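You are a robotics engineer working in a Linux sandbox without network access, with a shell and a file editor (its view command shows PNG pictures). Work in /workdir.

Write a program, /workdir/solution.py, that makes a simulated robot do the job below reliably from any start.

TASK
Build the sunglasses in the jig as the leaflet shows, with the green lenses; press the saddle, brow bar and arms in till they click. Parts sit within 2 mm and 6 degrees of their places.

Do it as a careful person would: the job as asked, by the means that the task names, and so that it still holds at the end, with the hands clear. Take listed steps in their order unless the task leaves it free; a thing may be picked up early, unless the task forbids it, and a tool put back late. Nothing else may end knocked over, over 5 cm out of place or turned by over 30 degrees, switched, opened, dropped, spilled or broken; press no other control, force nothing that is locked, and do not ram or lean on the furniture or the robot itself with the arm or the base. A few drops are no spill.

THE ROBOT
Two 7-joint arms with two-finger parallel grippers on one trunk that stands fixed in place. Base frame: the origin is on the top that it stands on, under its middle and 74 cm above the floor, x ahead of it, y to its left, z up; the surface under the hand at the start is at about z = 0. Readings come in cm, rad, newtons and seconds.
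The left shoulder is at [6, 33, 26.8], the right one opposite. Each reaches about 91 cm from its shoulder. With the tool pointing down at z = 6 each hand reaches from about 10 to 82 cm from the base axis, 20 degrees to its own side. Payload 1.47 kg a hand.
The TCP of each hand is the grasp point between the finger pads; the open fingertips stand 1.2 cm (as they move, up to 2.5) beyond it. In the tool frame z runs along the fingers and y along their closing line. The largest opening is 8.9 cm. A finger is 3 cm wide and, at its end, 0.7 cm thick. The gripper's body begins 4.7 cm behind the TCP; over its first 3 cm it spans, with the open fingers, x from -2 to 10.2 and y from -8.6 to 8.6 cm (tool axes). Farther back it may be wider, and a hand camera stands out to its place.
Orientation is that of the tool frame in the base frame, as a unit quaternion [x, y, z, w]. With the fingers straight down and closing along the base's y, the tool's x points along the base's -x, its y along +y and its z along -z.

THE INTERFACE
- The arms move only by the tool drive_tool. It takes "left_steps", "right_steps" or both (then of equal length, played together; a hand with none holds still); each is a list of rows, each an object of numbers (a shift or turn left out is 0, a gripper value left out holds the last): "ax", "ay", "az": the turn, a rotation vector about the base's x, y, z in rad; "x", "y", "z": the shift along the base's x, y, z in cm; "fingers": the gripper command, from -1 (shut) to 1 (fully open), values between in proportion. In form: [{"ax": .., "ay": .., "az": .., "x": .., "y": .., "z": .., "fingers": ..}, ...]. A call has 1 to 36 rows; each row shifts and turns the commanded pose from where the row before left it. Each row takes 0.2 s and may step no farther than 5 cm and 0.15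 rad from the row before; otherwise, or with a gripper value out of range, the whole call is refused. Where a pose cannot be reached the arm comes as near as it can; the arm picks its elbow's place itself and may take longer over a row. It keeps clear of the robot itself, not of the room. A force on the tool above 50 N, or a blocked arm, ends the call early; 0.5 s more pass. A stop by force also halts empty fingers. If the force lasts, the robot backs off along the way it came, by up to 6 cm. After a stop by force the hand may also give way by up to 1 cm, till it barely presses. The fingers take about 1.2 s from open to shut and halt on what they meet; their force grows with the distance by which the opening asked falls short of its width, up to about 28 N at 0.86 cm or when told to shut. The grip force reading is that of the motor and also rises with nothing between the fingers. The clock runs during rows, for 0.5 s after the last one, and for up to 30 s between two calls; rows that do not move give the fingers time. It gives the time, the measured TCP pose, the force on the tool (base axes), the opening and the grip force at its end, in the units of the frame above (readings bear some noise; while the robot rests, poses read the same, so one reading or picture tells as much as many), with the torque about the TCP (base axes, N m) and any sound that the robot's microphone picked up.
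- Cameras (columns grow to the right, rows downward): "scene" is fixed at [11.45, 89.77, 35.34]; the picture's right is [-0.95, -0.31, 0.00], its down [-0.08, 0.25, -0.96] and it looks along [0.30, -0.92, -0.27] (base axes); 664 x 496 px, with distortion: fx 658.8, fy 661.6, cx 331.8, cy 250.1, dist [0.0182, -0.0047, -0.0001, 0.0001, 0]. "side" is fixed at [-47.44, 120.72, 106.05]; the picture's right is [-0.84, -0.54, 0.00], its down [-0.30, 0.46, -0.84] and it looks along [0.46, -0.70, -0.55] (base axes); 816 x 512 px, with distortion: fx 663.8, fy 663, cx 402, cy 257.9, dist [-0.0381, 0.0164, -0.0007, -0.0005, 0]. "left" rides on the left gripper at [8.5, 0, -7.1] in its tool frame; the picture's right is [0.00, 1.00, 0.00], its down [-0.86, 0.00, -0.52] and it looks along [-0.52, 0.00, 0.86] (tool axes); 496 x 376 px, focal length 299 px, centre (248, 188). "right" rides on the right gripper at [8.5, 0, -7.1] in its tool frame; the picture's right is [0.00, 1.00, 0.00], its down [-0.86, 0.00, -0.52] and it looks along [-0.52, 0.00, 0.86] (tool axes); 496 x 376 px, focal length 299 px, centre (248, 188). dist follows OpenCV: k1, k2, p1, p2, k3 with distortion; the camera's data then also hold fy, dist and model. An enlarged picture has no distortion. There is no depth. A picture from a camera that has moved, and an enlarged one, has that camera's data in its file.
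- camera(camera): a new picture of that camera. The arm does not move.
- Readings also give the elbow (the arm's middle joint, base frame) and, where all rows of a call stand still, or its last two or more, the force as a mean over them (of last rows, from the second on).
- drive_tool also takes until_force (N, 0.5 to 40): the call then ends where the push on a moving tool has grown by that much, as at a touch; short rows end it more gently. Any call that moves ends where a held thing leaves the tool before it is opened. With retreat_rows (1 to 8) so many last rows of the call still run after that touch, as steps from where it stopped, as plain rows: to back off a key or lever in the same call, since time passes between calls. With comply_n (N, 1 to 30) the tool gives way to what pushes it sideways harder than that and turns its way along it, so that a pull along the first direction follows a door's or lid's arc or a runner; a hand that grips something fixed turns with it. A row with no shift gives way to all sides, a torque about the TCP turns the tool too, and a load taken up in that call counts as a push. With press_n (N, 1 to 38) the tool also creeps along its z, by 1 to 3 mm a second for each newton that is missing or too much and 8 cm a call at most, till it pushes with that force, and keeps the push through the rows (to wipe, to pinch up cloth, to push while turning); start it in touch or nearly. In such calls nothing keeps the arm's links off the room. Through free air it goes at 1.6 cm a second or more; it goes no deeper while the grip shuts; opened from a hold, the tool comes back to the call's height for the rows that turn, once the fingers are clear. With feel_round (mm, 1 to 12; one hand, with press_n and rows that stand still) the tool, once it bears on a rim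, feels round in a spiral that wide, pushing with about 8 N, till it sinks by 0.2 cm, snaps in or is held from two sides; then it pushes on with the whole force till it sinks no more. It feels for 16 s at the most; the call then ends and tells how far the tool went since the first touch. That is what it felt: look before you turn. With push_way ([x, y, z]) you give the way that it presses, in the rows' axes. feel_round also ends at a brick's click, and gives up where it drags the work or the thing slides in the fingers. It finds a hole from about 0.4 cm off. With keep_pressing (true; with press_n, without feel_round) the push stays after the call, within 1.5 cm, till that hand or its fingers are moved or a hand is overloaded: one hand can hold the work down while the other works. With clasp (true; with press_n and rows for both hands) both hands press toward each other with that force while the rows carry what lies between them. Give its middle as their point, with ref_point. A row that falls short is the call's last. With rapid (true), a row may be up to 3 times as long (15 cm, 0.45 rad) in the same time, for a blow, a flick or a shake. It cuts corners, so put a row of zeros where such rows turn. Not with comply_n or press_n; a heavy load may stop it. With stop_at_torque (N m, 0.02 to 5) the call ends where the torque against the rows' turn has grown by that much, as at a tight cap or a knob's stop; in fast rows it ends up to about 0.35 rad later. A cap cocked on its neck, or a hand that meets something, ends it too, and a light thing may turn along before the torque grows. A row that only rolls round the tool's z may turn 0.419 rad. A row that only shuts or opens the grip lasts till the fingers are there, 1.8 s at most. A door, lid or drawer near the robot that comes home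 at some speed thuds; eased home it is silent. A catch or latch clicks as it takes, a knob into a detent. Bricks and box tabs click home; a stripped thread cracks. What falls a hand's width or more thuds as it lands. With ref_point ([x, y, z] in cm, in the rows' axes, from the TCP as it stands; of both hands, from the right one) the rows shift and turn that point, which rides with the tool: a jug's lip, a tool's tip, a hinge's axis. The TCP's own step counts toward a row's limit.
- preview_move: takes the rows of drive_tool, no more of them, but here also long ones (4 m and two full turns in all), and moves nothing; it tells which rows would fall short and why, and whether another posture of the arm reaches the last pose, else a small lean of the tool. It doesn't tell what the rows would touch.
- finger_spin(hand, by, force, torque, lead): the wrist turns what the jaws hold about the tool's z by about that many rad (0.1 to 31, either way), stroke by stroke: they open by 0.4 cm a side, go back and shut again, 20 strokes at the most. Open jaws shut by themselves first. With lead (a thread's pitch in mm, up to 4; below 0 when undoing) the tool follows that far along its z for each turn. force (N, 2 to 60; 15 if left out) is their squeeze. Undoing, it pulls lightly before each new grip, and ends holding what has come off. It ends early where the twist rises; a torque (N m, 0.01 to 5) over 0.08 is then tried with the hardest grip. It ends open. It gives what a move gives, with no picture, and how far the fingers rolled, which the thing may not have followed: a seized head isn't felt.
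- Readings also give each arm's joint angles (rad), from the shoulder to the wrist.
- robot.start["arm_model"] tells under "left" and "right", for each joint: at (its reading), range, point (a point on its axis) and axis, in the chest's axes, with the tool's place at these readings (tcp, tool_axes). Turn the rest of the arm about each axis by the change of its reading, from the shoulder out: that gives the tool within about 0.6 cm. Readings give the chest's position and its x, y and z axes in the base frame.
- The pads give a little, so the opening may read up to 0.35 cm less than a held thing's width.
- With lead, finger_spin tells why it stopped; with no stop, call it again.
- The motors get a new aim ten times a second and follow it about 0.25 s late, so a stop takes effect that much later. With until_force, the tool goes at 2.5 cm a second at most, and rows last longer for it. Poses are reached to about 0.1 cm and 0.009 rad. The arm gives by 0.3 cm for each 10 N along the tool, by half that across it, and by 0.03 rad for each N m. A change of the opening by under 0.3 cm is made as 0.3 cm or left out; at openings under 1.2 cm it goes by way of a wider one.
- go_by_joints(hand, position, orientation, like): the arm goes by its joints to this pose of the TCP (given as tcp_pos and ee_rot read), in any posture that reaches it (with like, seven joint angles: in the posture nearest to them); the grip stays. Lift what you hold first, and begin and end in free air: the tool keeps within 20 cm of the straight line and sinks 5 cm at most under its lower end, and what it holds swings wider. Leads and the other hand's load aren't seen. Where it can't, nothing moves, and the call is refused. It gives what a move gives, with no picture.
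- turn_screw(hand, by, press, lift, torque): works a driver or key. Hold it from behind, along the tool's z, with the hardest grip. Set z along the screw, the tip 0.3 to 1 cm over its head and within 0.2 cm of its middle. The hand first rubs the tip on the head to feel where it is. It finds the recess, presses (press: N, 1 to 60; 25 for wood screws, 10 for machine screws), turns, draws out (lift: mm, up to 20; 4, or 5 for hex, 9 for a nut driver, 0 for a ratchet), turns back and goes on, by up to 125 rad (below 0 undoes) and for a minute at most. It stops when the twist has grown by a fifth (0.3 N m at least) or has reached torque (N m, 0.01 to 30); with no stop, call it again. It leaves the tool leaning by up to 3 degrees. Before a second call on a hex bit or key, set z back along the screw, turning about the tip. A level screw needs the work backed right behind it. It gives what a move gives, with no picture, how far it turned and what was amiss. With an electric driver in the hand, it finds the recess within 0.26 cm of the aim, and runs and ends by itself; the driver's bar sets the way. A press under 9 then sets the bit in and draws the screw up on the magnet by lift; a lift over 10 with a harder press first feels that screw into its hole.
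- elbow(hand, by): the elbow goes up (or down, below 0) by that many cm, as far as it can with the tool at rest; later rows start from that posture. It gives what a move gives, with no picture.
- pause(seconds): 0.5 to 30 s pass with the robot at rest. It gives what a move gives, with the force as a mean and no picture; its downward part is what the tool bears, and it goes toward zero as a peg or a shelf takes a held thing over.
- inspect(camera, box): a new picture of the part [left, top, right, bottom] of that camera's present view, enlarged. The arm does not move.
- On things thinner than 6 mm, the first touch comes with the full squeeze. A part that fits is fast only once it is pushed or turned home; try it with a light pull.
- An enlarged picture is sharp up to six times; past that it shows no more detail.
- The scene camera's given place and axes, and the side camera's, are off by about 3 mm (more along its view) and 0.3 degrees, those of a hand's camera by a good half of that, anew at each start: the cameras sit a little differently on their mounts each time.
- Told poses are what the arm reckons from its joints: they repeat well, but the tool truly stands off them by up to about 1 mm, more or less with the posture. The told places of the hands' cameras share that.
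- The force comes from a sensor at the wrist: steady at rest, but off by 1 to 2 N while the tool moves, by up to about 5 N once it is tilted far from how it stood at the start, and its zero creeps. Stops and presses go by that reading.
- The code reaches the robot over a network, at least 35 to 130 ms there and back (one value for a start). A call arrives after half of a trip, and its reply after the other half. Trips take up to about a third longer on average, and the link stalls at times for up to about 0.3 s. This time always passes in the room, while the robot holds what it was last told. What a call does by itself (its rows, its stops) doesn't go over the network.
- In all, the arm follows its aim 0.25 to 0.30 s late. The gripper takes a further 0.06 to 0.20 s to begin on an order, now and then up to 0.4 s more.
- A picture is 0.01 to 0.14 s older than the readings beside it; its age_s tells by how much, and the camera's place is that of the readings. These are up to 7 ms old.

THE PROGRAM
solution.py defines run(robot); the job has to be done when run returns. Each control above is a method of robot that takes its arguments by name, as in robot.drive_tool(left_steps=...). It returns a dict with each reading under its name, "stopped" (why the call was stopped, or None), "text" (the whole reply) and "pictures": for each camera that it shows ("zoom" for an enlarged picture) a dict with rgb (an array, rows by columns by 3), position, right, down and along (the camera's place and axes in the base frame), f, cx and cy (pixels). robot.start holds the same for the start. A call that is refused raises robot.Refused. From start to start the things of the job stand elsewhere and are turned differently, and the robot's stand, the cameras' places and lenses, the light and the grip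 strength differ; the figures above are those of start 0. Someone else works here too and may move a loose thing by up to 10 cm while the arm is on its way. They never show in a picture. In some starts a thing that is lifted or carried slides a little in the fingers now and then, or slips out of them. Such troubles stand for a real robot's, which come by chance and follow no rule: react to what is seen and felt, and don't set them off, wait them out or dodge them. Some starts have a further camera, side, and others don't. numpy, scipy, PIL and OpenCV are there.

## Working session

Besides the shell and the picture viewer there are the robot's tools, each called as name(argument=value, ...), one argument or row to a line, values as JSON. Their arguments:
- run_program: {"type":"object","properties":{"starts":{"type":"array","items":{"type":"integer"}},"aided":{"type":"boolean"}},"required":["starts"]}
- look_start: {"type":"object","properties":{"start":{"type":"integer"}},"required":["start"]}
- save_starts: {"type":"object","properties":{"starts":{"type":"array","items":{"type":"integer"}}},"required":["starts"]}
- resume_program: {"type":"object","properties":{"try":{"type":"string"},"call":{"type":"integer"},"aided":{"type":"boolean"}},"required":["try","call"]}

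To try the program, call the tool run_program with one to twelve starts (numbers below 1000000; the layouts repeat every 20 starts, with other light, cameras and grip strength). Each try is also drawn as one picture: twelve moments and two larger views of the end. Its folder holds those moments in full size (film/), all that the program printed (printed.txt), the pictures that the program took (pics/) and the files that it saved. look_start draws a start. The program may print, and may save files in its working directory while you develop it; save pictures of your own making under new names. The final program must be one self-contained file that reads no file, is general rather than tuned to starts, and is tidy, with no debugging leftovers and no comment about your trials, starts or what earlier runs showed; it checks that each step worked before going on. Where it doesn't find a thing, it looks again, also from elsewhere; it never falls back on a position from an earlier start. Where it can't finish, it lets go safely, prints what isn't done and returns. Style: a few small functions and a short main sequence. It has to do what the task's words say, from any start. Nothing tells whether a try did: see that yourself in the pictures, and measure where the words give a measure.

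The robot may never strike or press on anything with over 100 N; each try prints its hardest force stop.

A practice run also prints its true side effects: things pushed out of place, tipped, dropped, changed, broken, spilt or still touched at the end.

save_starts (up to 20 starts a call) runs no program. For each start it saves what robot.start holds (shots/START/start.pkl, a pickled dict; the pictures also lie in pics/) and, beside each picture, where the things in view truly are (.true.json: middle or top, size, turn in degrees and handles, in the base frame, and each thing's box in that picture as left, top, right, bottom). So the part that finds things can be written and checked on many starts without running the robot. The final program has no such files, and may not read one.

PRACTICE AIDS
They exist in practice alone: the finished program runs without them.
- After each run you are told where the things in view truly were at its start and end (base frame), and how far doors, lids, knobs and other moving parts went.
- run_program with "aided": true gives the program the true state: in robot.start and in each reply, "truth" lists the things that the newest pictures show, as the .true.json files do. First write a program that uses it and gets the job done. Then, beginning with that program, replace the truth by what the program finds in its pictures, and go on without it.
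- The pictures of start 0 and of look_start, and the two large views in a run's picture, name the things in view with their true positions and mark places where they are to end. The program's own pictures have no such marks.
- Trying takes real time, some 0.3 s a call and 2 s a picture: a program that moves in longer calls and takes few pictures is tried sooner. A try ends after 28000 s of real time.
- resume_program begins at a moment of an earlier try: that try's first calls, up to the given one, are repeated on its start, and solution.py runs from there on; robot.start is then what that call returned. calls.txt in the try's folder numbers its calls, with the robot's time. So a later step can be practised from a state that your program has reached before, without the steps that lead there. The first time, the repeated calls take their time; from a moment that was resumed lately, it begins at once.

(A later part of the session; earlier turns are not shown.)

```bash
cd /workdir && cat src/c_fit.py src/d_arm.py src/e_hand.py
```

```text
# ---------------------------------------------------------------- fitting shapes to pictures

MAT_LEVELS = (5.02, 5.1, 4.96)


class Body:
    """A pose, with the shape that stands there and how far (cm, rad) a fit may take it from the first guess."""

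    def __init__(self, shape, T, give=None):
        self.shape, self.T, self.guess = shape, T, T
        self.give = None if give is None else np.array(give, float)


class View:
    """A picture with its camera, corrected by the mount's error and by the arm's own."""

    def __init__(self, picture, mount, cast, hands):
        self.rgb, self.f, self.cast, self.hands = picture["rgb"], picture["f"], cast, hands
        self.centre = np.array([picture["cx"], picture["cy"]]) - 0.5
        self.told = shift(*picture["position"])
        axes = np.array([picture["right"], picture["down"], picture["along"]]).T
        self.told[:3, :3] = Rotation.from_matrix(axes).as_matrix()
        self.mount, self.slop = mount, Body(None, np.eye(4), [0.05] * 3 + [0.002] * 3)
        self.tones = cv2.GaussianBlur(np.sqrt(self.rgb.astype(np.float32) + 8), (0, 0), 0.8)

    @property
    def T(self):
        return self.told @ self.mount.T @ self.slop.T

    def project(self, points):
        q = apply(inv(self.T), points)
        return q[..., :2] / np.maximum(q[..., 2:], 0.1) * self.f + self.centre

    def inside(self, uv, margin=3):
        return (uv >= margin).all(-1) & (uv < np.array(self.rgb.shape[1::-1]) - margin).all(-1)

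    def rays(self, uv):
        return unit(np.c_[(np.atleast_2d(uv) - self.centre) / self.f, np.ones(np.size(uv) // 2)]) @ self.T[:3, :3].T

    def on_level(self, uv, z):
        """Where the pixels' rays come to that height."""
        rays, eye = self.rays(uv), self.T[:3, 3]
        return eye + rays * (z - eye[2]) / np.minimum(rays[:, 2:], -1e-3)

    def scale(self, point):
        """Pixels per cm at the point."""
        return self.f / np.linalg.norm(point - self.T[:3, 3])

    def covered(self, bodies, grow=3):
        """The pixels that the bodies may take up."""
        mask = np.zeros(self.rgb.shape[:2], np.uint8)
        for body in bodies:
            for prism in body.shape.prisms:
                corners = apply(body.T, prism.corners)
                if apply(inv(self.T), corners)[:, 2].min() > 0.5:
                    cv2.fillConvexPoly(mask, cv2.convexHull(self.project(corners).astype(np.int32)), 1)
        return cv2.dilate(mask, np.ones((2 * grow + 1,) * 2, np.uint8)) > 0

    def fingers(self):
        return self.covered(self.hands, 1)

    def levels(self):
        return np.log(cv2.GaussianBlur(self.rgb.astype(np.float32), (0, 0), 1) + 6)

    def find_cast(self):
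        """How the camera tints and brightens the strip of mat in front of the robot."""
        uv = self.project(grid(np.arange(12, 18.0), np.arange(-40, 45.0), (0,)))
        levels = sample(self.levels, uv[None, self.inside(uv)])[0]
        return (np.median(levels - levels[:, 1:2], axis=0) + np.median(levels[:, 1]) - MAT_LEVELS).astype(np.float32)

    def colours(self):
        """For each colour of the job, how well each pixel matches it, from 0 to 1."""
        r, g, b = (self.levels - self.cast).transpose(2, 0, 1)
        red, green = r - g, 2 * g - r - b
        dark = ramp(np.maximum(r, g), 4.7, 4.3) * ramp(green, 0.3, 0.18) * ramp(red, 0.35, 0.22) * ramp(red, -0.05, 0.01)
        glossy = ramp(green, 0.15, 0.09) * ramp(r - b, 0.38, 0.28)
        return {"orange": ramp(red - 0.12 * np.maximum(5 - g, 0), 0.26, 0.38),
                "green": ramp(green, 0.36, 0.5) * ramp(red, 0.2, 0.1) * ramp(r, 5.0, 4.7),
                "black": np.maximum(dark, 0.6 * glossy),
                "mat": ramp(green, 0.08, 0.15) * ramp(red, 0.06, 0.0)}

    def lookup(self, image, points):
        """The image's values where the points (two axes of them) show, and 0 outside the picture."""
        uv = self.project(points)
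        return sample(image.astype(np.float32), uv) * self.inside(uv, 0)


def sample(image, uv):
    return cv2.remap(image, uv.astype(np.float32), None, cv2.INTER_LINEAR, borderMode=cv2.BORDER_REPLICATE)


def hidden(points, eye, bodies):
    """Which of the points the bodies hide from the eye."""
    out = np.zeros(len(points), bool)
    for body in bodies:
        out |= body.shape.hides(apply(inv(body.T), points), apply(inv(body.T), eye))
    return out


class Sighting:
    """The visible edge points of a body in a view, with the picture's edge strength across each."""

    def __init__(self, view, body, scene, reach):
        self.view, self.body = view, body
        eye = view.T[:3, 3]
        points, probes, tangents, out, contour = body.shape.outline(apply(inv(body.T), eye))
        seen = view.inside(view.project(apply(body.T, points)))
        if body.shape.colour == "black":
            seen &= view.lookup(view.fingers, apply(body.T, points)[None])[0] == 0
        seen[seen] = ~hidden(apply(body.T, probes[seen]), eye, (*scene, *view.hands))
        self.points, self.contour = points[seen], contour[seen]
        if len(self.points) == 0:
            return
        self.uv = view.project(apply(body.T, self.points))
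        along = unit(view.project(apply(body.T, self.points + 0.01 * tangents[seen])) - self.uv)
        self.normal = along[:, ::-1] * [1, -1]
        outward = view.project(apply(body.T, self.points + 0.01 * out[seen])) - self.uv
        self.normal *= np.sign((self.normal * outward).sum(1) + 1e-12)[:, None]
        self.scale = view.scale(apply(body.T, self.points.mean(0)))
        span = int(2.5 * reach * self.scale) + 5
        self.steps = np.arange(-span, span + 1.0)
        line = self.uv[:, None] + self.steps[:, None] * self.normal[:, None]
        side = min(2.0, 0.03 * self.scale) * along[:, None]
        tones = sum(sample(view.tones, line + k * side) for k in (-1, 0, 1)) / 3
        slope = np.linalg.norm(np.gradient(tones, axis=1), axis=2)
        peak = slope >= 0.7 * cv2.dilate(slope, np.ones((1, 7), np.uint8))
        self.strength = np.where(peak, slope ** 2 / (slope + 0.4), 0) * np.clip(slope / 0.12 - 0.5, 0, 1)
        if body.shape.colour:
            inner = sample(view.colours[body.shape.colour], line - max(2.0, 0.05 * self.scale) * self.normal[:, None])
            self.strength *= np.where(self.contour[:, None], 0.2 + 0.8 * inner, 1)

    def pull(self, reach):
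        """How far (pixels) each point lies from the picture's edge, how much that counts, and its gradient in space."""
        camera = apply(inv(self.view.T) @ self.body.T, self.points)
        now = ((camera[:, :2] / camera[:, 2:] * self.view.f + self.view.centre - self.uv) * self.normal).sum(1)
        width = max(reach * self.scale, 1.0)
        off = self.steps - now[:, None]
        votes = self.strength * np.exp(-0.5 * (off / width) ** 2)
        total = votes.sum(1) + 1e-9
        weight = total / (total + 0.15) * np.where(self.contour, 1.0, 0.5)
        slope = np.c_[self.normal, -(self.normal * camera[:, :2]).sum(1) / camera[:, 2]] * self.view.f / camera[:, 2:]
        return (votes * off).sum(1) / total, weight, slope, camera


def fit(views, bodies, blockers=(), reaches=(0.2, 0.1, 0.05, 0.025), cameras=()):
    """Move the bodies and camera corrections that have some give till the edges lie on those in the pictures."""
    free = [b for b in (*bodies, *cameras) if b.give is not None]
    column = {id(b): slice(6 * i, 6 * i + 6) for i, b in enumerate(free)}
    for reach in reaches:
        sightings = [Sighting(v, b, (*bodies, *blockers), reach) for v in views for b in bodies]
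        sightings = [s for s in sightings if len(s.points)]
        for _ in range(6):
            H = np.diag(np.concatenate([b.give ** -2.0 for b in free]))
            g = -H @ np.concatenate([to_twist(inv(b.guess) @ b.T) for b in free])
            for s in sightings:
                gap, weight, slope, camera = s.pull(reach)
                local = slope @ (inv(s.view.T) @ s.body.T)[:3, :3]
                J = np.zeros((len(gap), len(g)))
                if id(s.body) in column:
                    J[:, column[id(s.body)]] = np.c_[local, np.cross(s.points, local)]
                for correction in s.view.mount, s.view.slop:
                    if id(correction) in column:
                        J[:, column[id(correction)]] = -np.c_[slope, np.cross(camera, slope)]
                weight = weight / (2.0 + reach * s.scale) ** 2
                H += J.T @ (J * weight[:, None])
                g += J.T @ (gap * weight)
            step = np.linalg.solve(H, g)
            for b in free:
                b.T = b.T @ from_twist(step[column[id(b)]])
    return sightings


def support(sightings, body, combine):
    """The share of the body's contour that lies on edges in the pictures, combined over the views."""
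    shares = []
    for s in sightings:
        if s.body is body and s.contour.sum() > 15:
            gap, weight, _, _ = s.pull(0.03)
            shares.append((weight / (1 + (gap / max(0.025 * s.scale, 1)) ** 2))[s.contour].mean())
    return combine(shares) if shares else 0.0


# ---------------------------------------------------------------- the arm's joints

class Chain:
    """The arm's kinematics, for many postures at once."""

    def __init__(self, model, chest):
        self.at, self.range = np.array(model["at"]), np.array(model["range"])
        self.points, self.axes = np.array(model["point"]) + chest, unit(np.array(model["axis"]))
        self.tool = shift(*(model["tcp"] + chest))
        self.tool[:3, :3] = Rotation.from_matrix(np.array(model["tool_axes"]).T).as_matrix()
        self.skew = np.cross(np.eye(3), self.axes[:, None])
        self.range[5, 0] = 0.0  # the wrist never flips over

    def forward(self, q):
        """Tool poses, and a point on each joint's axis with that axis."""
        q = np.atleast_2d(q) - self.at
        R, p = np.tile(np.eye(3), (len(q), 1, 1)), np.zeros((len(q), 3))
        points, axes = [], []
        for angle, point, axis, K in zip(q.T[..., None, None], self.points, self.axes, self.skew):
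            points.append(R @ point + p)
            axes.append(R @ axis)
            R = R @ (np.eye(3) + np.sin(angle) * K + (1 - np.cos(angle)) * K @ K)
            p = points[-1] - R @ point
        T = np.tile(np.eye(4), (len(q), 1, 1))
        T[:, :3, :3], T[:, :3, 3] = R, p
        return T @ self.tool, np.stack(points, 1), np.stack(axes, 1)

    def solve(self, goal, q, rounds=25):
        """The postures nearest to q that reach the goal, and which of them are good."""
        q = np.array(np.atleast_2d(q), float)
        for _ in range(rounds):
            T, points, axes = self.forward(q)
            error = np.c_[(goal[:3, 3] - T[:, :3, 3]) / 30,
                          Rotation.from_matrix(goal[:3, :3] @ T[:, :3, :3].transpose(0, 2, 1)).as_rotvec()]
            if np.abs(error).max() < 1e-3:
                break
            J = np.concatenate([np.cross(axes, T[:, None, :3, 3] - points) / 30, axes], 2)
            step = (J @ np.linalg.solve(J.transpose(0, 2, 1) @ J + 0.002 * np.eye(6), error[..., None]))[..., 0]
            q += step / np.maximum(1, np.abs(step).max(1, keepdims=True) / 0.6)
        q = (q - self.range.mean(1) + np.pi) % (2 * np.pi) + self.range.mean(1) - np.pi
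        return q, (np.abs(error).max(1) < 3e-3) & (self.slack(q) > 0.08)

    def slack(self, q):
        return np.minimum(q - self.range[:, 0], self.range[:, 1] - q).min(1)

    def postures(self, goal):
        """A spread of elbow-up postures that reach the goal."""
        wrist = goal[:3, 3] - 25 * goal[:3, 2] - self.points[0]
        heading = np.arctan2(wrist[1], wrist[0]) * self.axes[0, 2]
        seeds = np.array([[heading - swing, lean, swing, 2.2, roll, 1.0, 0]
                          for swing in (-1.2, -0.8, -0.4, 0, 0.4, 0.8, 1.2) for lean in (-0.7, 0.3) for roll in (-1.2, 0, 1.2)])
        T, _, axes = self.forward(seeds)
        seeds[:, 6] = np.arctan2((np.cross(T[:, :3, 0], goal[:3, 0]) * axes[:, 6]).sum(1), T[:, :3, 0] @ goal[:3, 0])
        q, good = self.solve(goal, seeds)
        return q[good]

    def spheres(self, q):
        """Tool poses, and balls round the links from the upper arm to the flange: centres and radii."""
        T, points, axes = self.forward(q)
        shoulder, upper, elbow, wrist, flange = (points[:, i] for i in (1, 2, 3, 4, 6))
        bend = wrist + axes[:, 4] * ((elbow - wrist) * axes[:, 4]).sum(1, keepdims=True)
        outward = -self.axes[0, 2] * axes
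        balls = [(shoulder - 7 * outward[:, 1], 6.5), (0.65 * shoulder + 0.35 * upper - 5 * outward[:, 1], 6),
                 (0.35 * shoulder + 0.65 * upper, 5.5), (0.5 * upper + 0.5 * elbow, 7), (elbow + 7.5 * outward[:, 3], 5.5),
                 (0.85 * bend + 0.15 * wrist + 5 * outward[:, 3], 5.5), (0.6 * bend + 0.4 * wrist, 5), (0.4 * bend + 0.6 * wrist, 5),
                 (0.2 * bend + 0.8 * wrist + 4 * outward[:, 5], 5), (wrist + 5.5 * outward[:, 5], 5), (wrist, 5.5),
                 (flange - 9 * T[:, :3, 2], 5.8), (flange - 3 * T[:, :3, 2], 5), (flange + 3 * T[:, :3, 2], 5.5)]
        return T, np.stack([centre for centre, _ in balls], 1), np.array([radius for _, radius in balls])


# ---------------------------------------------------------------- the hands

WIDE_OPEN = 8.87


class Trouble(Exception):
    """A step did not work out."""


class Hand:
    """One arm with its gripper and camera."""

    def __init__(self, cell, side):
        self.cell, self.side, self.sign = cell, side, 1 if side == "left" else -1
        self.chain = Chain(cell.now["arm_model"][side], np.array(cell.now["chest position"]))
        self.mount = Body(None, np.eye(4), [0.2] * 3 + [0.003] * 3)
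        self.aim, self.cast, self.shunned = self.T, 0, []

    @property
    def T(self):
        T = shift(*self.cell.now[self.side + "_tcp_pos"])
        T[:3, :3] = Rotation.from_quat(self.cell.now[self.side + "_ee_rot"]).as_matrix()
        return T

    @property
    def joints(self):
        return np.array(self.cell.now[self.side + "_joint angles"])

    @property
    def width(self):
        return self.cell.now[self.side + "_width"]

    @property
    def force(self):
        return np.array(self.cell.now[self.side + "_ft_force"])

    @property
    def other(self):
        return self.cell.hands[self.side == "left"]

    @property
    def part(self):
        return next((part for part in self.cell.parts if part.base is self), None)

    def check_hold(self, stopped):
        part = self.part
        if part and (self.width < 0.1 or "held thing left" in (stopped or "")):
            part.rest_on(None, part.T)
            raise Trouble(f"the {part.name} slipped out of the fingers")

    def drive(self, poses, width=None, **options):
        """One row to each pose; tells why the call stopped, if it did."""
        rows = []
        for T in poses:
            step = np.r_[T[:3, 3] - self.aim[:3, 3], to_twist(T @ inv(self.aim))[3:]]
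            rows.append(dict(zip(("x", "y", "z", "ax", "ay", "az"), map(float, step))))
            if width is not None:
                rows[-1]["fingers"] = float(np.clip(2 * width / WIDE_OPEN - 1, -1, 1))
            self.aim = T
        stopped = self.cell.act("drive_tool", **{self.side + "_steps": rows}, **options)
        if stopped or "press_n" in options:
            self.aim = self.T
        self.check_hold(stopped)
        return stopped

    def move(self, goal, step=2.0, **options):
        """Go straight to the goal, that many cm a row."""
        way, swing = goal[:3, 3] - self.aim[:3, 3], to_twist(goal @ inv(self.aim))[3:]
        count = int(np.clip(np.ceil(max(np.linalg.norm(way) / step, np.linalg.norm(swing) / 0.1)), 1, 36))
        shares = np.arange(1, count + 1)[:, None] / count
        poses = from_twist(shares * np.r_[0, 0, 0, swing]) @ self.aim
        poses[:, :3, 3] = self.aim[:3, 3] + shares * way
        return self.drive(poses, **options)

    def settle(self, goal, point):
        """Nudge the aim till a point that rides with the tool truly stands where the goal would put it, seen from above."""
        local = apply(inv(goal), point)
        for _ in range(4):
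            if np.abs(apply(self.T, local) - point)[..., :2].max() > 0.04:
                self.drive([goal @ inv(self.T) @ self.aim])

    def push(self, force, depth, idle):
        """Bear straight down till a click, that force beyond the idle one, or that depth; then ease off."""
        clicks, start = self.cell.clicks, self.T[:3, 3]
        for _ in range(20):
            felt, moved = self.force - idle, self.T[:3, 3] - start
            step = 0.025 * (felt - [0, 0, min(felt[2] + 7, force + 3)]) - moved * [0.6, 0.6, 0]
            if self.cell.clicks > clicks or felt[2] > force or moved[2] < -depth or self.drive([shift(*step) @ self.aim]):
                break
        self.drive([self.T])

    def feel_for_hole(self, idle):
        self.drive([self.aim] * 3, press_n=float(10 + idle[2]), push_way=[0, 0, -1], feel_round=2)
        self.drive([self.T])

    def grip(self, width):
        self.drive([self.aim], width)

    def jump(self, goal, q):
        quaternion = Rotation.from_matrix(goal[:3, :3]).as_quat()
        stopped = self.cell.act("go_by_joints", hand=self.side, position=goal[:3, 3].tolist(),
                                 orientation=quaternion.tolist(), like=q.tolist())
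        self.aim = self.T if stopped else goal
        self.check_hold(stopped)
        if stopped:
            raise Trouble(f"the {self.side} arm was stopped on its way: {stopped}")

    def view(self, picture):
        return View(picture, self.mount, self.cast, self.cell.grippers())

    def picture(self):
        return self.view(self.cell.ask("camera", camera=self.side)["pictures"][self.side])

    def zoom(self, points, margin):
        """An enlarged picture that takes in the points."""
        camera = apply(inv(self.T @ CAMERA @ self.mount.T), points)
        depth, size = np.maximum(camera[:, 2:], 5), np.array([248, 188])
        uv = np.clip(camera[:, :2] / depth * 299, -size, size)
        half = size * np.clip(((np.ptp(uv, axis=0) / 2 + margin * 299 / depth.min()) / size).max(), 1 / 6, 1)
        middle = size + np.clip((uv.min(0) + uv.max(0)) / 2, half - size, size - half)
        frame = [int(round(v)) for v in (*(middle - half), *(middle + half))]
        return self.view(self.cell.ask("inspect", camera=self.side, box=frame)["pictures"]["zoom"])


def viewpoint(target, distance, heading, pitch, lift=0):
    """The tool pose whose camera sees the target along this heading and pitch, lift degrees off its axis, away from the fingers."""
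    eye = apply(shift(*target) @ turn("z", heading) @ turn("y", pitch), [-distance, 0, 0])
    return shift(*eye) @ turn("z", heading) @ turn("y", pitch - lift - 58.77) @ DOWN @ shift(*-CAMERA[:3, 3])
```

```bash
cd /workdir && cat src/f_route.py src/g_find.py
```

```text
# ---------------------------------------------------------------- getting about

TRAVEL_HEIGHT = 7.3
MAST_LEAN = 0.26


def hand_balls(width, load=None):
    """Balls (x, y, z, radius) round the hand, and round the points of its load, in the tool's axes."""
    y, tip = width / 2, finger_reach(width)
    balls = [(0, 0, -10, 5.8), (8.9, 0, -8.4, 2.8), (-4.5, 0, -10, 2.8)]
    for s in 1, -1:
        balls += [(0, s * (y + 0.3), tip - 1.4, 1.9), (0, s * (y + 1), tip - 4, 2), (0, s * (3 + 0.8 * y), -6, 2.8)]
    return np.array(balls + [(*p, 0.6) for p in (() if load is None else load)])


def present_balls(hand):
    return hand_balls(hand.width, hand.part and apply(hand.part.relative, hand.part.shape.hull))


def arm_balls(hand, q, balls):
    T, centres, radii = hand.chain.spheres(q)
    return np.concatenate([centres, apply(T, balls[:, :3])], 1), np.r_[radii, balls[:, 3]]


def above(T, balls):
    """The pose straight over T at which the hand is high enough to travel."""
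    return shift(z=max(0, TRAVEL_HEIGHT + 0.4 - (apply(T, balls[:, :3])[:, 2] - balls[:, 3]).min())) @ T


def room_gap(hand, q, balls, neighbour, floor=TRAVEL_HEIGHT):
    """For each posture, what is left (cm) beyond the needed distance from the room and from the rest of the robot."""
    cell = hand.cell
    centres, radii = arm_balls(hand, q, balls)
    x, y, z = centres.transpose(2, 0, 1)
    gaps = [y - radii - cell.right_wall - 2.5, cell.far_wall - x - radii - 2, 10 * (z - radii - floor),
            np.hypot(x + MAST_LEAN * (z - 9), y) - radii - np.where(z < 22, 9, 6)]
    if cell.leaflet:
        gaps.append(LEAFLET.distance(apply(inv(cell.leaflet.T), centres.reshape(-1, 3))).reshape(x.shape) - radii - 1.5)
    for sx, sy, sz in hand.chain.points[0], hand.other.chain.points[0]:
        gaps.append((np.linalg.norm([x - sx, y - sy, np.maximum(z - sz - 3, 0)], axis=0) - radii - 7)[:, 6:])
    if neighbour:
        apart = np.linalg.norm(centres[:, :, None] - neighbour[0][0], axis=3) - radii[:, None] - neighbour[1]
        gaps.append((apart - np.where(np.maximum(radii[:, None], neighbour[1]) > 4, 2.0, 0.5)).min(2))
    return np.min([gap.min(1) for gap in gaps], axis=0)


def other_arm(hand, sink=0):
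    """The balls round the other arm, as it stands and when its hand has gone down by that much."""
    centres, radii = arm_balls(hand.other, hand.other.joints, present_balls(hand.other))
    return (np.concatenate([centres, centres[:, 9:] - [0, 0, sink]], 1), np.r_[radii, radii[9:]]) if sink else (centres, radii)


def parking(hand):
    """The pose and posture high over the hand's own side, from where its camera sees that half of the table."""
    return lookout(hand, 30 if hand.side == "left" else -18 if hand.cell.right_wall > -57 else -25)


@functools.lru_cache
def lookout(hand, y):
    T = viewpoint([37, y, 0], 51, 15 * hand.sign, 72)
    q = hand.chain.postures(T)
    return T, q[awkwardness(hand, q, 3 * room_gap(hand, q, hand_balls(WIDE_OPEN), None) - 3).argmin()]


def parked_arm(hand):
    return arm_balls(hand, parking(hand)[1], hand_balls(WIDE_OPEN))


def awkwardness(hand, q, gap):
    near_limits, twisted_wrist = np.maximum(0.45 - hand.chain.slack(q), 0), ramp(np.abs(q[:, 4]), 1.4, 2.4)
    shunned = sum(np.abs(q - posture).max(1) < 0.25 for posture in hand.shunned)
    return 0.3 * np.abs(q[:, 2]) + 3 * near_limits + twisted_wrist + 2 * shunned + 0.25 * np.maximum(3 - gap, 0)


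def choose_posture(hand, poses, balls, neighbour=None):
    """The cost and joints of the best posture at the first pose from which straight moves reach the later ones, or None.

    The other arm counts as parked, unless its balls are given."""
    q = later = hand.chain.postures(poses[0])
    if len(q) == 0:
        return None
    gap = room_gap(hand, q, balls, neighbour or parked_arm(hand.other))
    cost = np.where(gap > 0, awkwardness(hand, q, gap), np.inf)
    for T in poses[1:]:
        before = later
        later, reached = hand.chain.solve(T, before)
        gap = room_gap(hand, later, balls, None, floor=-9)
        good = reached & (gap > 0) & (np.abs(later - before).max(1) < 0.9)
        cost = np.maximum(cost, np.where(good, awkwardness(hand, later, gap), np.inf))
    best = np.argmin(cost + 0.05 * np.abs(q - hand.joints).sum(1))
    return (cost[best], q[best]) if np.isfinite(cost[best]) else None


def cheapest(options, judge):
    """Options begin with a cost; judge adds to it and gives a result, or None. Returns the best total and result, or None."""
    best = None
    for cost, *option in sorted(options, key=lambda entry: entry[0]):
        if best and cost > best[0] - 0.2:
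            break
        verdict = judge(*option)
        if verdict and (best is None or cost + verdict[0] < best[0]):
            best = cost + verdict[0], verdict[1]
    return best


def routes(hand, goal):
    """Lists of postures that lead freely to the goal posture, short ones first."""
    start, rng, balls, neighbour = hand.joints, np.random.default_rng(0), present_balls(hand), other_arm(hand)

    def between(share, lift):
        q = start + share * (goal - start)
        return q + lift * (np.array([q[0], -0.5, q[2], 2.2, 0, 1.4, q[6]]) - q)

    def is_free(a, b):
        s = np.linspace(0, 1, int(8 + 12 * np.abs(b - a).max()))[:, None]
        p = hand.chain.forward(a + s * (b - a))[0][:, :3, 3]
        if np.linalg.norm(p - (p[0] + s * (p[-1] - p[0])), axis=1).max() > 16 or p[:, 2].min() < min(p[0, 2], p[-1, 2]) - 3.5:
            return False
        if hand.part and p[:, 0].max() > max(p[0, 0], p[-1, 0], 44) + 2:
            return False
        gap = room_gap(hand, a + s * (b - a), balls, neighbour)
        return gap.min() > min(0, gap[0] - 0.3) and gap[-1] > -0.3

    options = [[]] + [[between(share, lift) for share in shares] for shares in ([0.5], [0.3, 0.7], [0, 1]) for lift in (0, 0.3, 0.7)]
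    for k in range(600):
        options.append([between(share, 0.8 * rng.random()) + rng.normal(0, 0.1 + k / 1200, 7) for share in np.sort(rng.random(1 + k % 3))])
    for stops in options:
        path = [start, *stops, goal]
        if all(hand.chain.slack(q[None])[0] > 0.1 for q in stops) and all(map(is_free, path, path[1:])):
            yield stops


def follow_a_route(hand, goal, q):
    """Tells whether the robot accepted one of the routes to the goal."""
    for attempt in range(5):
        stops = next(itertools.islice(routes(hand, q), attempt, None), None)
        if stops is None:
            break
        with contextlib.suppress(hand.cell.robot.Refused):
            for stop in stops:
                hand.jump(hand.chain.forward(stop)[0][0], stop)
            hand.jump(goal, q)
            return True
    return False


def travel(hand, *poses, q=None):
    """Go through free air to the first pose, in a posture that keeps the arm clear there and at the later poses."""
    for _ in range(3):
        if q is None:
            choice = choose_posture(hand, poses, present_balls(hand), other_arm(hand))
            if choice is None:
                raise Trouble(f"the {hand.side} hand cannot reach a pose")
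            q = choice[1]
        if follow_a_route(hand, poses[0], q):
            return
        hand.shunned.append(q)
        q = None
    raise Trouble(f"the {hand.side} arm found no way")


def rise(hand):
    """Go straight up to the height for travel."""
    goal = above(hand.aim, present_balls(hand))
    if goal[2, 3] > hand.aim[2, 3] + 0.3:
        hand.move(goal, 1.5)


def park(hand):
    rise(hand)
    goal, q = parking(hand)
    if np.abs(goal - hand.aim).max() > 0.05:
        travel(hand, goal, q=q)
    if not hand.part and hand.width < WIDE_OPEN - 0.5:
        hand.grip(WIDE_OPEN)


def park_both(cell):
    try:
        park(cell.hands[0])
    except Trouble:
        park(cell.hands[1])
    for hand in cell.hands:
        park(hand)


def go_and_face(hand, points, headings, pitch, distance, blockers=(), sink=0):
    """Go where the hand's camera sees the points freely, as nearly as may be along one of the headings; returns the heading."""
    target, balls, neighbour, options = (points.min(0) + points.max(0)) / 2, present_balls(hand), other_arm(hand, sink), []
    for heading in range(0, 360, 12):
        off = np.abs((heading - np.array(headings) + 180) % 360 - 180).min()
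        for steeper in (0, 12, 25) if off < 80 else ():
            T = viewpoint(target, distance, heading, pitch + steeper, 6)
            options.append((off / 35 + steeper / 20, T, heading))

    def judge(T, heading):
        choice = choose_posture(hand, [T], balls, neighbour)
        return choice and (choice[0] + 4 * hidden(points, (T @ CAMERA)[:3, 3], blockers).mean(), (T, choice[1], heading))

    while best := cheapest(options, judge):
        T, q, heading = best[1]
        if follow_a_route(hand, T, q):
            return heading
        options = [option for option in options if abs((option[2] - heading + 180) % 360 - 180) > 30]
    raise Trouble(f"the {hand.side} hand has no view of a place")


# ---------------------------------------------------------------- finding things in pictures

ON_TABLE = [1, 1, 0.01, 0.001, 0.001, 0.1]


def find_plate(views, face, size, xs, ys):
    """The pose of a thing that faces the robot, from how a rectangular face of it stands out from the mat."""
    side = np.linspace(-1, 1, 7)
    ring = np.r_[grid(side, (-1, 1), (0,)), grid((-1, 1), side, (0,))]
    inner, outer = (apply(face, ring * [size[0] / 2 + d, size[1] / 2 + d, 0]) for d in (-0.8, 0.8))
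    poses = from_twist(grid(np.arange(*xs), np.arange(*ys), (0,), (0,), (0,), np.radians(np.arange(-132, -47, 4))))
    score = np.zeros(len(poses))
    for view in views:
        mat = cv2.GaussianBlur((view.colours["mat"] - 0.5) * ~view.covered(view.hands), (0, 0), 2)
        score += (view.lookup(mat, apply(poses, outer)) - view.lookup(mat, apply(poses, inner))).mean(1)
    if score.max() < 0.3:
        raise Trouble("the jig, a board or the leaflet was not found")
    return poses[score.argmax()]


def mat_extent(views):
    """How far the mat is seen to reach to the right and ahead: the walls stand no nearer."""
    spots = grid(np.arange(15, 95.0), np.arange(-85, 60.0), (0,)).reshape(80, -1, 3)
    mat = np.max([view.lookup(view.colours["mat"], spots) for view in views], axis=0) > 0.6
    return spots[0, mat.sum(0) > 8, 1].min(), spots[mat.sum(1) > 8, 0, 0].max()


def unexplained(cell, view, part):
    """The pixels over the table that show the part's colour, and no other known thing."""
    colour = view.colours[part.shape.colour]
    mask = (colour > 0.5) & ~view.covered((*view.hands, *cell.other_parts(part)))
    if part.shape.colour == "black":
        mask &= ~view.covered([cell.jig], 6) | (view.levels - view.cast < 4.0).all(2)
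    pixels = np.argwhere(mask)
    spots = view.on_level(pixels[:, ::-1], 0)
    x, y, _ = spots.T
    off_table = (x < 12) | (x > cell.far_wall - 2) | (y < cell.right_wall + 2) | (y > cell.left_board.T[1, 3] + 22)
    on_leaflet = view.covered([cell.leaflet], int(1.5 * view.scale(cell.leaflet.T[:3, 3])))[tuple(pixels.T)]
    mask[tuple(pixels[off_table | on_leaflet].T)] = False
    return mask.astype(np.uint8)


def blobs(view, mask, shape):
    """The places of the mask's patches, those whose length suits the shape best first."""
    patches = {}
    for share in 0.3, 0.8:
        link = np.ones((int((0.5 + share * shape.radius) * view.scale(view.on_level(view.centre, 2)[0])),) * 2, np.uint8)
        count, labels = cv2.connectedComponents(cv2.dilate(mask, link))
        for label in range(1, count):
            pixels = np.argwhere(mask * labels == label)[:, ::-1]
            middle, sides, _ = cv2.minAreaRect(view.on_level(pixels, 2)[:, :2].astype(np.float32))
            if len(pixels) > 12:
                patches[middle] = abs(np.log(max(sides) / (1.8 * shape.radius) + 1e-3))
    return [np.r_[middle, 2] for middle in sorted(patches, key=patches.get) if patches[middle] < 0.9]


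def coverage(view, body, blockers):
    """The share of the body's visible bulk that shows in its colour."""
    points = apply(body.T, body.shape.points - 0.1 * (body.shape.n1 + body.shape.n2))
    visible = ~hidden(points, view.T[:3, 3], (*blockers, *view.hands)) & view.inside(view.project(points))
    return view.lookup(view.colours[body.shape.colour], points[None])[0, visible].sum() / (visible.sum() + 1)


def match_silhouettes(views, masks, shape, place):
    """Poses of any orientation near the place whose outlines agree with the masks, best first."""
    rng, patches = np.random.default_rng(0), []
    for view, mask in zip(views, masks):
        scale, near = view.scale(place), np.zeros(view.rgb.shape[:2], np.uint8)
        cv2.circle(near, view.project(place).astype(int), int((shape.radius + 2) * scale), 1, -1)
        mask = cv2.morphologyEx(mask * near, cv2.MORPH_OPEN, np.ones((3, 3), np.uint8))
        if mask.sum() < 0.15 * scale ** 2:
            return []
        border = spread(np.argwhere(mask > cv2.erode(mask, None))[:, ::-1].astype(np.float32), 50)
        patches.append((view, scale, border, cv2.distanceTransform(1 - mask, cv2.DIST_L2, 3) / scale))
    model, cap = spread(shape.points, 110), 0.3 * shape.radius

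    def misfit(poses):
        total = 0
        for view, scale, border, distance in patches:
            uv = view.project(apply(poses, model)).astype(np.float32)
            nearest = ((uv ** 2).sum(2, keepdims=True) - 2 * uv @ border.T).min(1) + (border ** 2).sum(1)
            total += np.minimum(sample(distance, uv), cap).mean(1) + np.minimum(np.sqrt(np.abs(nearest)) / scale, cap).mean(1)
        return total

    across = [np.eye(3) - np.outer(ray, ray) for ray in (view.rays(border.mean(0))[0] for view, _, border, _ in patches)]
    centre = np.linalg.solve(sum(across) + 0.01 * np.eye(3), sum(M @ view.T[:3, 3] for M, view in zip(across, views)) + 0.01 * place)
    middle = shift(*model.mean(0))
    poses = shift(*centre) @ from_twist(np.c_[np.zeros((3000, 3)), Rotation.random(3000, 0).as_rotvec()]) @ inv(middle)
    costs = misfit(poses)
    for step, count in zip(np.geomspace(0.25, 0.03, 12), np.geomspace(60, 12, 12).astype(int)):
        best = poses[np.argsort(costs)[:count]]
        moves = rng.normal(0, step, (1000 // count, 1, 6)) * np.r_[[0.4 * shape.radius] * 3, 0.6 * shape.radius / (shape.sweep + 0.3)]
        moves[0] = 0
        trials = best @ middle @ from_twist(moves[:, 0])[:, None] @ inv(middle)
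        table = misfit(trials.reshape(-1, 4, 4)).reshape(-1, count)
        poses, costs = trials[table.argmin(0), np.arange(count)], table.min(0)
    return list(poses[np.argsort(costs)[:3]])


def best_fit(views, shape, guesses, blockers, give, combine):
    """The score and the pose of the best fit to the pictures that one of the guesses leads to."""
    found, reaches = [(0.0, None)], np.geomspace(0.06 + 0.03 * shape.radius, 0.025, 4)
    for T in guesses:
        body = Body(shape, T, give)
        score = support(fit(views, [body], blockers, reaches, [view.slop for view in views]), body, combine)
        score *= ramp(max(coverage(view, body, blockers) for view in views), 0.1, 0.6)
        found.append((score - 0.02 * np.linalg.norm(to_twist(inv(T) @ body.T) / give), body.T))
    return max(found, key=lambda entry: entry[0])


def slip_in_fingers(views, part, tool):
    """The part's pose after the shift and turn between the pads that best puts its colour within its outline."""
    pad, radius = tool @ shift(z=2), part.shape.radius
    steps, swings = np.arange(-1.2, 1.21, 0.12), np.arange(-0.5, 0.5, 0.12 / radius)
    twists = grid(steps, (0,), steps, (0,), swings - swings[np.abs(swings).argmin()], (0,))
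    poses = pad @ from_twist(twists) @ inv(pad) @ part.T
    score = -0.05 * np.linalg.norm(twists * [1, 0, 1, 0, 2, 0], axis=1)
    for view in views:
        eye = view.T[:3, 3]
        points, probes, _, out, contour = part.shape.outline(apply(inv(part.T), eye))
        use = np.flatnonzero(contour & ~hidden(apply(part.T, probes), eye, (part, *view.hands)))
        use = use[::len(use) // 90 + 1]
        if len(use) > 10:
            image = cv2.GaussianBlur(view.colours[part.shape.colour], (0, 0), 0.05 * view.scale(part.T[:3, 3]))
            for side in SIDES:
                score -= side * view.lookup(image, apply(poses, points[use] + 0.1 * side * out[use])).mean(1)
    return poses[score.argmax()]
```

```bash
cd /workdir && cat src/h_grasp.py
```

```text
# ---------------------------------------------------------------- the parts and the ways to hold them

POKE_WIDTH = 1.3
Grasp = collections.namedtuple("Grasp", "T width cost")
Kind = collections.namedtuple("Kind", "shape two_faced span hover entry presses grasps")


def pinch(axis, width, point, tilt, slide=0.0):
    """The tool pose on a part for fingers that close along its axis, with the tips at the point, slid along their width."""
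    lean = {"x": turn("x", -tilt) @ turn("z", 90), "y": turn("y", tilt), "z": turn("z", tilt) @ turn("x", -90)}[axis]
    return shift(*point) @ lean @ shift(slide) @ DOWN @ shift(z=-finger_reach(width))


def poke(x, z, lean=0):
    """The tool pose for pressing on a part's top with one fingertip, or its corner, at a slant that keeps it from folding in."""
    return shift(x, 0, z) @ turn("x", 12) @ pinch("y", POKE_WIDTH, (0, -POKE_WIDTH / 2 - 0.15, 0), lean, -1.5 * np.sign(lean))


def grasps(axis, width, *rows):
    """Each row holds a cost, then what pinch takes; the camera may be on either side."""
    return [Grasp(pinch(axis, width, *row) @ turn("z", flip), width, cost) for cost, *row in rows for flip in (0, 180)]


FRONT_KIND = Kind(
    FRONT, True, 7.0, (0, 0, 1.0), 0.15, [],
    grasps("y", 0.69, (0, (0, 0, 2), 0), (0.6, (0, 0, 2.75), 0), *[row for s in SIDES for row in (
        (0.3, (s * 0.9, 0, 2), 0), (0.4, (0, 0, 2.2), s * 25), (1.5, (s * 4.5, 0, 1), 0))])
    + grasps("x", 2.35, *[row for s in SIDES for row in (
        (2, (0, -s * 0.25, 3.2), s * 55, s * 1.35), (2, (0, 0, 2.9), s * 40, s * 0.9), (2, (0, 0, 2.9), s * 25, s * 0.9),
        (2, (0, -s * 0.27, 4), s * 90))])
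    + grasps("z", 1.1, *[(2, (s * 7.95, y, 3.25), tilt) for s in SIDES for y, tilt in ((-0.27, 0), (0.6, 180))]))
LENS_KIND = Kind(
    LENS, True, 0, (0, 0, 3.7), 0.15, [],
    grasps("y", 0.22, (0, (0, 0, 2.2), 0), (0.5, (0, 0, 2.9), 0), *[(0.6, (0, 0, 2.5), s * 20) for s in SIDES])
    + grasps("x", 4.96, *[(0, (0, -s * 0.09, 2.4), s * 90) for s in SIDES])
    + grasps("z", 3.79, *[(0.5, (s * 0.8, -t * 0.09, 1.9), 90 - t * 90) for s in SIDES for t in SIDES]))
SADDLE_KIND = Kind(
    SADDLE, False, 0, (0, 0.7, 1.0), 0.33, [poke(0, 0.26, s * 35) for s in SIDES],
    grasps("x", 1.02, (0, (0, 0.59, 0.15), 55), (0.3, (0, 0.5, 0.1), 45, 0.7), (0.5, (0, 0.5, -0.05), 30, 1.35), (0.8, (0, 0.45, -0.3), 10, 1.6),
           (0.6, (0, 0.56, 0.15), 64), (1, (0, 0.3, 0.15), 85))
    + grasps("x", 2.58, *[row for s in SIDES for row in (
        (1, (0, 0.65 - s * 0.19, -2.6), s * 90), (1, (0, 0.65 - s * 0.19, -1.95), s * 60, s * 1.35))])
    + grasps("y", 0.52, *[(1, (s * x, 0.65, z), s * tilt, s * slide) for s in SIDES for x, z, tilt, slide in (
        (0.6, -1.5, 100, 1.5), (0.7, -1.5, 125, 1.2), (0.8, -1.35, 150, 0.6), (0.6, -1.6, 75, 1.5))]))
BROW_KIND = Kind(
    BROW, False, 6.8, (0, 0, 1.3), 0.4, [poke(0, 1.0), poke(6, 1.15), poke(-6, 1.15)],
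    grasps("y", 0.7, (0, (0, 0, 0.12), 0), *[row for s in SIDES for row in (
        (0.6, (s * 1.8, 0, 0.12), 0), (0.5, (s * 4, 0, 1.05), s * 145, -s * 1.35), (0.3, (s * 4.2, 0, 1.05), 180))])
    + grasps("z", 1.16, *[(0, (s * 4.4, -t * 0.28, 0.58), 90 - t * 90) for s in SIDES for t in SIDES]))
TEMPLE_KIND = Kind(
    TEMPLE, False, 0, (0, 0, 1.4), 0.38, [poke(1.2, 0.96)],
    grasps("y", 0.44, (0, (1.2, 0, 0.15), 0), (0.2, (0.3, 0, 0.12), -33, 1.35), (0.9, (1.2, 0, 0.6), 0), (0.2, (3.1, 0, 0.3), 30),
           (0.5, (2.9, 0, 0.35), 45), (2.5, (3.9, 0, 0), 0), (0.5, (6, 0, 0.8), 180))
    + grasps("z", 0.68, *[(0, (x, -t * 0.17, 0.58), 90 - t * 90) for x in (5.5, 7) for t in SIDES]))


class Part:
    """A part of the sunglasses. Its base is what it rests on or is held by, or None while its place is unknown."""

    def __init__(self, name, kind, seat, host):
        self.name, self.kind, self.shape, self.seat, self.host = name, kind, kind.shape, seat, host
        self.base, self.relative, self.clicked, self.done, self.misses = None, np.eye(4), False, False, []

    @property
    def T(self):
        return self.base.T @ self.relative if self.base else self.relative

    @property
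    def goal(self):
        return self.host.T @ self.seat

    @property
    def hull(self):
        return apply(self.T, self.shape.hull)

    @property
    def held(self):
        return isinstance(self.base, Hand)

    @property
    def leeway(self):
        """How far (cm, rad) the part may be off, in its own axes. Between the pads it can only slide and swing."""
        across = np.abs(self.relative[1, :3])
        return np.r_[0.3 - 0.2 * across, 0.008 + 0.07 * across] if self.held else np.array([0.3] * 3 + [0.05] * 3)

    def misplacement(self, lift=(0, 0, 0)):
        """How far the part stands beside and above its seat (cm), or a place lifted from it, and how far it is turned (degrees)."""
        error, ends = inv(self.goal @ shift(*lift)) @ self.T, grid((-self.kind.span, self.kind.span), (0,), (0,))
        moved = apply(error, ends) - ends
        return np.abs(moved[:, :2]).max(), moved[:, 2].max(), np.degrees(np.linalg.norm(to_twist(error)[3:]))

    def sits(self, height):
        return (np.array(self.misplacement()) < [0.2, height, 6 if self.kind.presses else 3]).all()

    def rest_on(self, base, T):
        self.base, self.relative = base, inv(base.T) @ T if base else T


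def tilt_of(tool):
    return np.degrees(np.arccos(np.clip(-tool[2, 2], -1, 1)))


def clearance(tool, width, bodies, limit=0.5):
    """The least distance between the hand at this opening and the bodies, up to the limit."""
    hand = hand_shape(round(width, 1))
    for body in bodies:
        T = inv(tool) @ body.T
        limit = body.shape.gap(apply(inv(T), hand.points), hand.gap(apply(T, body.shape.points), limit))
    return limit


def headroom(tool, width):
    return apply(tool, hand_shape(round(width, 1)).points)[:, 2].min()


def seat_poses(part, hold):
    """The tool poses for a first look, for a close one, and at the seat."""
    hover = part.goal @ shift(*part.kind.hover) @ inv(hold)
    return shift(z=5.5) @ hover, hover, part.goal @ inv(hold)


def seating_cost(hand, part, hold, width):
    """How awkward it is to seat the part when it is held like this, or None where that cannot be done."""
    poses = seat_poses(part, hold)
    if tilt_of(poses[2]) > 66:
        return None
    obstacles = hand.cell.obstacles(part)
    gap = min(clearance(shift(z=part.kind.entry - 0.05) @ poses[2], w, obstacles) for w in (width, width + 1))
    choice = gap > 0 and choose_posture(hand, poses, hand_balls(width + 1))
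    return choice[0] + 3 * max(0.15 - gap, 0) if choice else None


def partners(hand, part, hold, width):
    """The grasps by which the other hand could take the part over and seat it, with their costs."""
    giver = [Body(hand_shape(round(w, 1)), inv(hold)) for w in (width, width + 0.8)]
    for grasp in part.kind.grasps:
        if tilt_of(part.goal @ grasp.T) < 66:
            gap = min(clearance(grasp.T @ shift(z=-back), grasp.width + 1.3, giver) for back in (0, 2))
            cost = seating_cost(hand.other, part, inv(grasp.T), grasp.width) if gap > 0.15 else None
            if cost is not None:
                opposed = max(0.0, -grasp.T[:3, 2] @ hold[2, :3] - 0.3)
                yield grasp.cost + cost + 4 * (0.5 - gap) + 2 * opposed, grasp


def onward_cost(hand, part, grasp):
    """How awkward it is to get the part into its seat after this grasp, by way of the other hand if need be."""
    cost = seating_cost(hand, part, inv(grasp.T), grasp.width)
    if cost is None:
        cost = 4 + min([cost for cost, _ in partners(hand, part, inv(grasp.T), grasp.width)], default=20)
    return cost


def makeshift_grasps(part):
    """Grasps from above on any two opposite spots of the part, to get it out of a tight place."""
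    for angles in grid(np.arange(0, 180, 15), (-20, 0, 20), (-40, -20, 0, 20, 40)):
        axes = inv(part.T) @ shift(*apply(part.T, part.shape.middle)) @ turn("ZXY", angles) @ DOWN
        points = apply(inv(axes), part.shape.points)
        x, y, z = points.T
        for slide, depth in grid(np.linspace(x.min() - 0.9, x.max() + 0.9, 9), (0.2, 0.4, 0.7, 1.2)):
            tip = z[np.abs(x - slide) < 1.2].min() + depth
            outside = np.hypot(np.maximum(np.abs(x - slide) - 1.2, 0), np.maximum(z - tip + 0.4, 0)) - 0.3
            held, met = outside < -0.08, y[outside < 0.15]
            width = np.ptp(met)
            near, far = (points[held & (s * y > (s * y[held]).max() - 0.06), ::2] for s in SIDES)
            skew = np.linalg.norm(near[:, None] - far, axis=2).min() / (0.1 + 0.3 * width)
            wedge = (width - np.ptp(y[held])) / 0.25
            if max(skew, wedge) < 1 and 0.2 < width < 6:
                T = axes @ shift(slide, met.min() + width / 2, tip - finger_reach(width))
                for flip in 0, 180:
                    yield Grasp(T @ turn("z", flip), width, skew + wedge + 0.3 / depth + abs(slide) / 5)


def plan_pick(cell, part):
    """The hand, the grasp and the opening by which to pick the part up."""
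    obstacles = cell.obstacles(part)

    def judge(hand, grasp, opening, onward):
        tool = part.T @ grasp.T
        ready, balls, gap = tool @ shift(z=-2), hand_balls(opening), 0.3
        if headroom(tool, grasp.width) < -0.1:
            return None
        for T, width in (tool, grasp.width), (tool, opening), (ready, opening), (shift(z=2) @ ready, opening):
            gap = clearance(shift(z=0.25) @ T, width, obstacles, gap)
            if gap < (0.1 if onward else 0.03):
                return None
        if clearance(tool, grasp.width, obstacles) < -0.08 or clearance(tool, opening, [part]) < 0.1:
            return None
        choice = choose_posture(hand, [above(ready, balls), ready, tool], balls)
        return choice and (choice[0] + (onward(hand, part, grasp) if onward else 0) - 6 * (gap - 0.3), (hand, grasp, opening))

    def options(grasps, onward):
        for grasp in grasps:
            tool = part.T @ grasp.T
            misses = sum(np.linalg.norm(tool[:3, 3] - missed) < 0.6 for missed in part.misses)
            if tilt_of(tool) < 52 and misses < 2:
                for hand, play in itertools.product(cell.hands, (1.4, 0.7)):
                    cost = grasp.cost + tilt_of(tool) / 60 + misses + 1.4 - play - hand.sign * tool[1, 3] / 40
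                    yield cost, hand, grasp, grasp.width + play, onward

    best = cheapest(options(part.kind.grasps, onward_cost), judge) or cheapest(options(makeshift_grasps(part), None), judge)
    if best is None:
        raise Trouble(f"there is no room to grip the {part.name}")
    return best[1]


def plan_put_down(cell, part):
    """The tool pose at which the part in the fingers touches a free spot of the table."""
    hand, obstacles, balls = part.base, cell.obstacles(part), present_balls(part.base)
    load = apply(part.relative, spread(part.shape.points, 25))

    def lowered(T):
        return shift(z=-min(apply(T, load)[:, 2].min(), headroom(T, hand.width))) @ T

    def judge(T):
        choice = clearance(T, hand.width + 1, obstacles) > 0.3 and choose_posture(hand, [above(T, balls), T], balls)
        return choice and (choice[0], T)

    leans = [lowered(turn("xy", angles) @ DOWN) for angles in grid(*[range(-30, 31, 15)] * 2)]
    level = min(leans, key=lambda T: apply(T, load)[:, 2].mean() + tilt_of(T) / 80)
    options = []
    for x, y, yaw in grid(range(16, 52, 2), range(-36, 44, 2), range(0, 360, 90)):
        T = shift(x, y) @ turn("z", yaw) @ level
        outline = apply(T, load)
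        room = min(body.shape.gap(apply(inv(body.T), outline), 5) for body in (*obstacles[:3], cell.leaflet))
        if room > 0.5 and outline[:, 0].min() > 14:
            tried = sum(np.linalg.norm(T[:3, 3] - missed) < 8 for missed in part.misses)
            options.append((np.hypot(x - 28, y) / 20 + 5 - room + 1.5 * tried, T))
    best = cheapest(options, judge)
    if best is None:
        raise Trouble(f"there is no room to lay the {part.name} down")
    return best[1]


def plan_hand_over(giver, part):
    """The taker's grasp, and for the giver and the taker each a pose and a posture in which they meet."""
    taker, first = giver.other, inv(part.relative)

    def judge(grasp, meeting):
        held, ready = meeting @ first, meeting @ grasp.T @ shift(z=-9)
        give = choose_posture(giver, [held, held @ shift(z=-7)], present_balls(giver))
        take = give and choose_posture(taker, [ready, meeting @ grasp.T], hand_balls(grasp.width + 1.3),
                                       arm_balls(giver, give[1], present_balls(giver)))
        return take and (give[0] + take[0], (grasp, held, give[1], ready, take[1]))

    options = []
    for cost, grasp in sorted(partners(giver, part, part.relative, giver.width), key=lambda entry: entry[0])[:4]:
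        across = unit(giver.sign * (grasp.T[:3, 2] - first[:3, 2]))
        ahead = unit(np.cross(across, -grasp.T[:3, 2] - first[:3, 2] + 1e-3))
        upright = np.eye(4)
        upright[:3, :3] = ahead, across, np.cross(ahead, across)
        for x, z, *angles in grid((27, 35), (16, 22), (-25, 0, 25), (-40, 0, 40), (-35, 0, 35)):
            meeting = shift(x, 0, z) @ turn("xyz", angles) @ upright @ shift(*-grasp.T[:3, 3])
            options.append((cost + np.abs(angles).sum() / 70 + z / 20, grasp, meeting))
    best = cheapest(options, judge)
```

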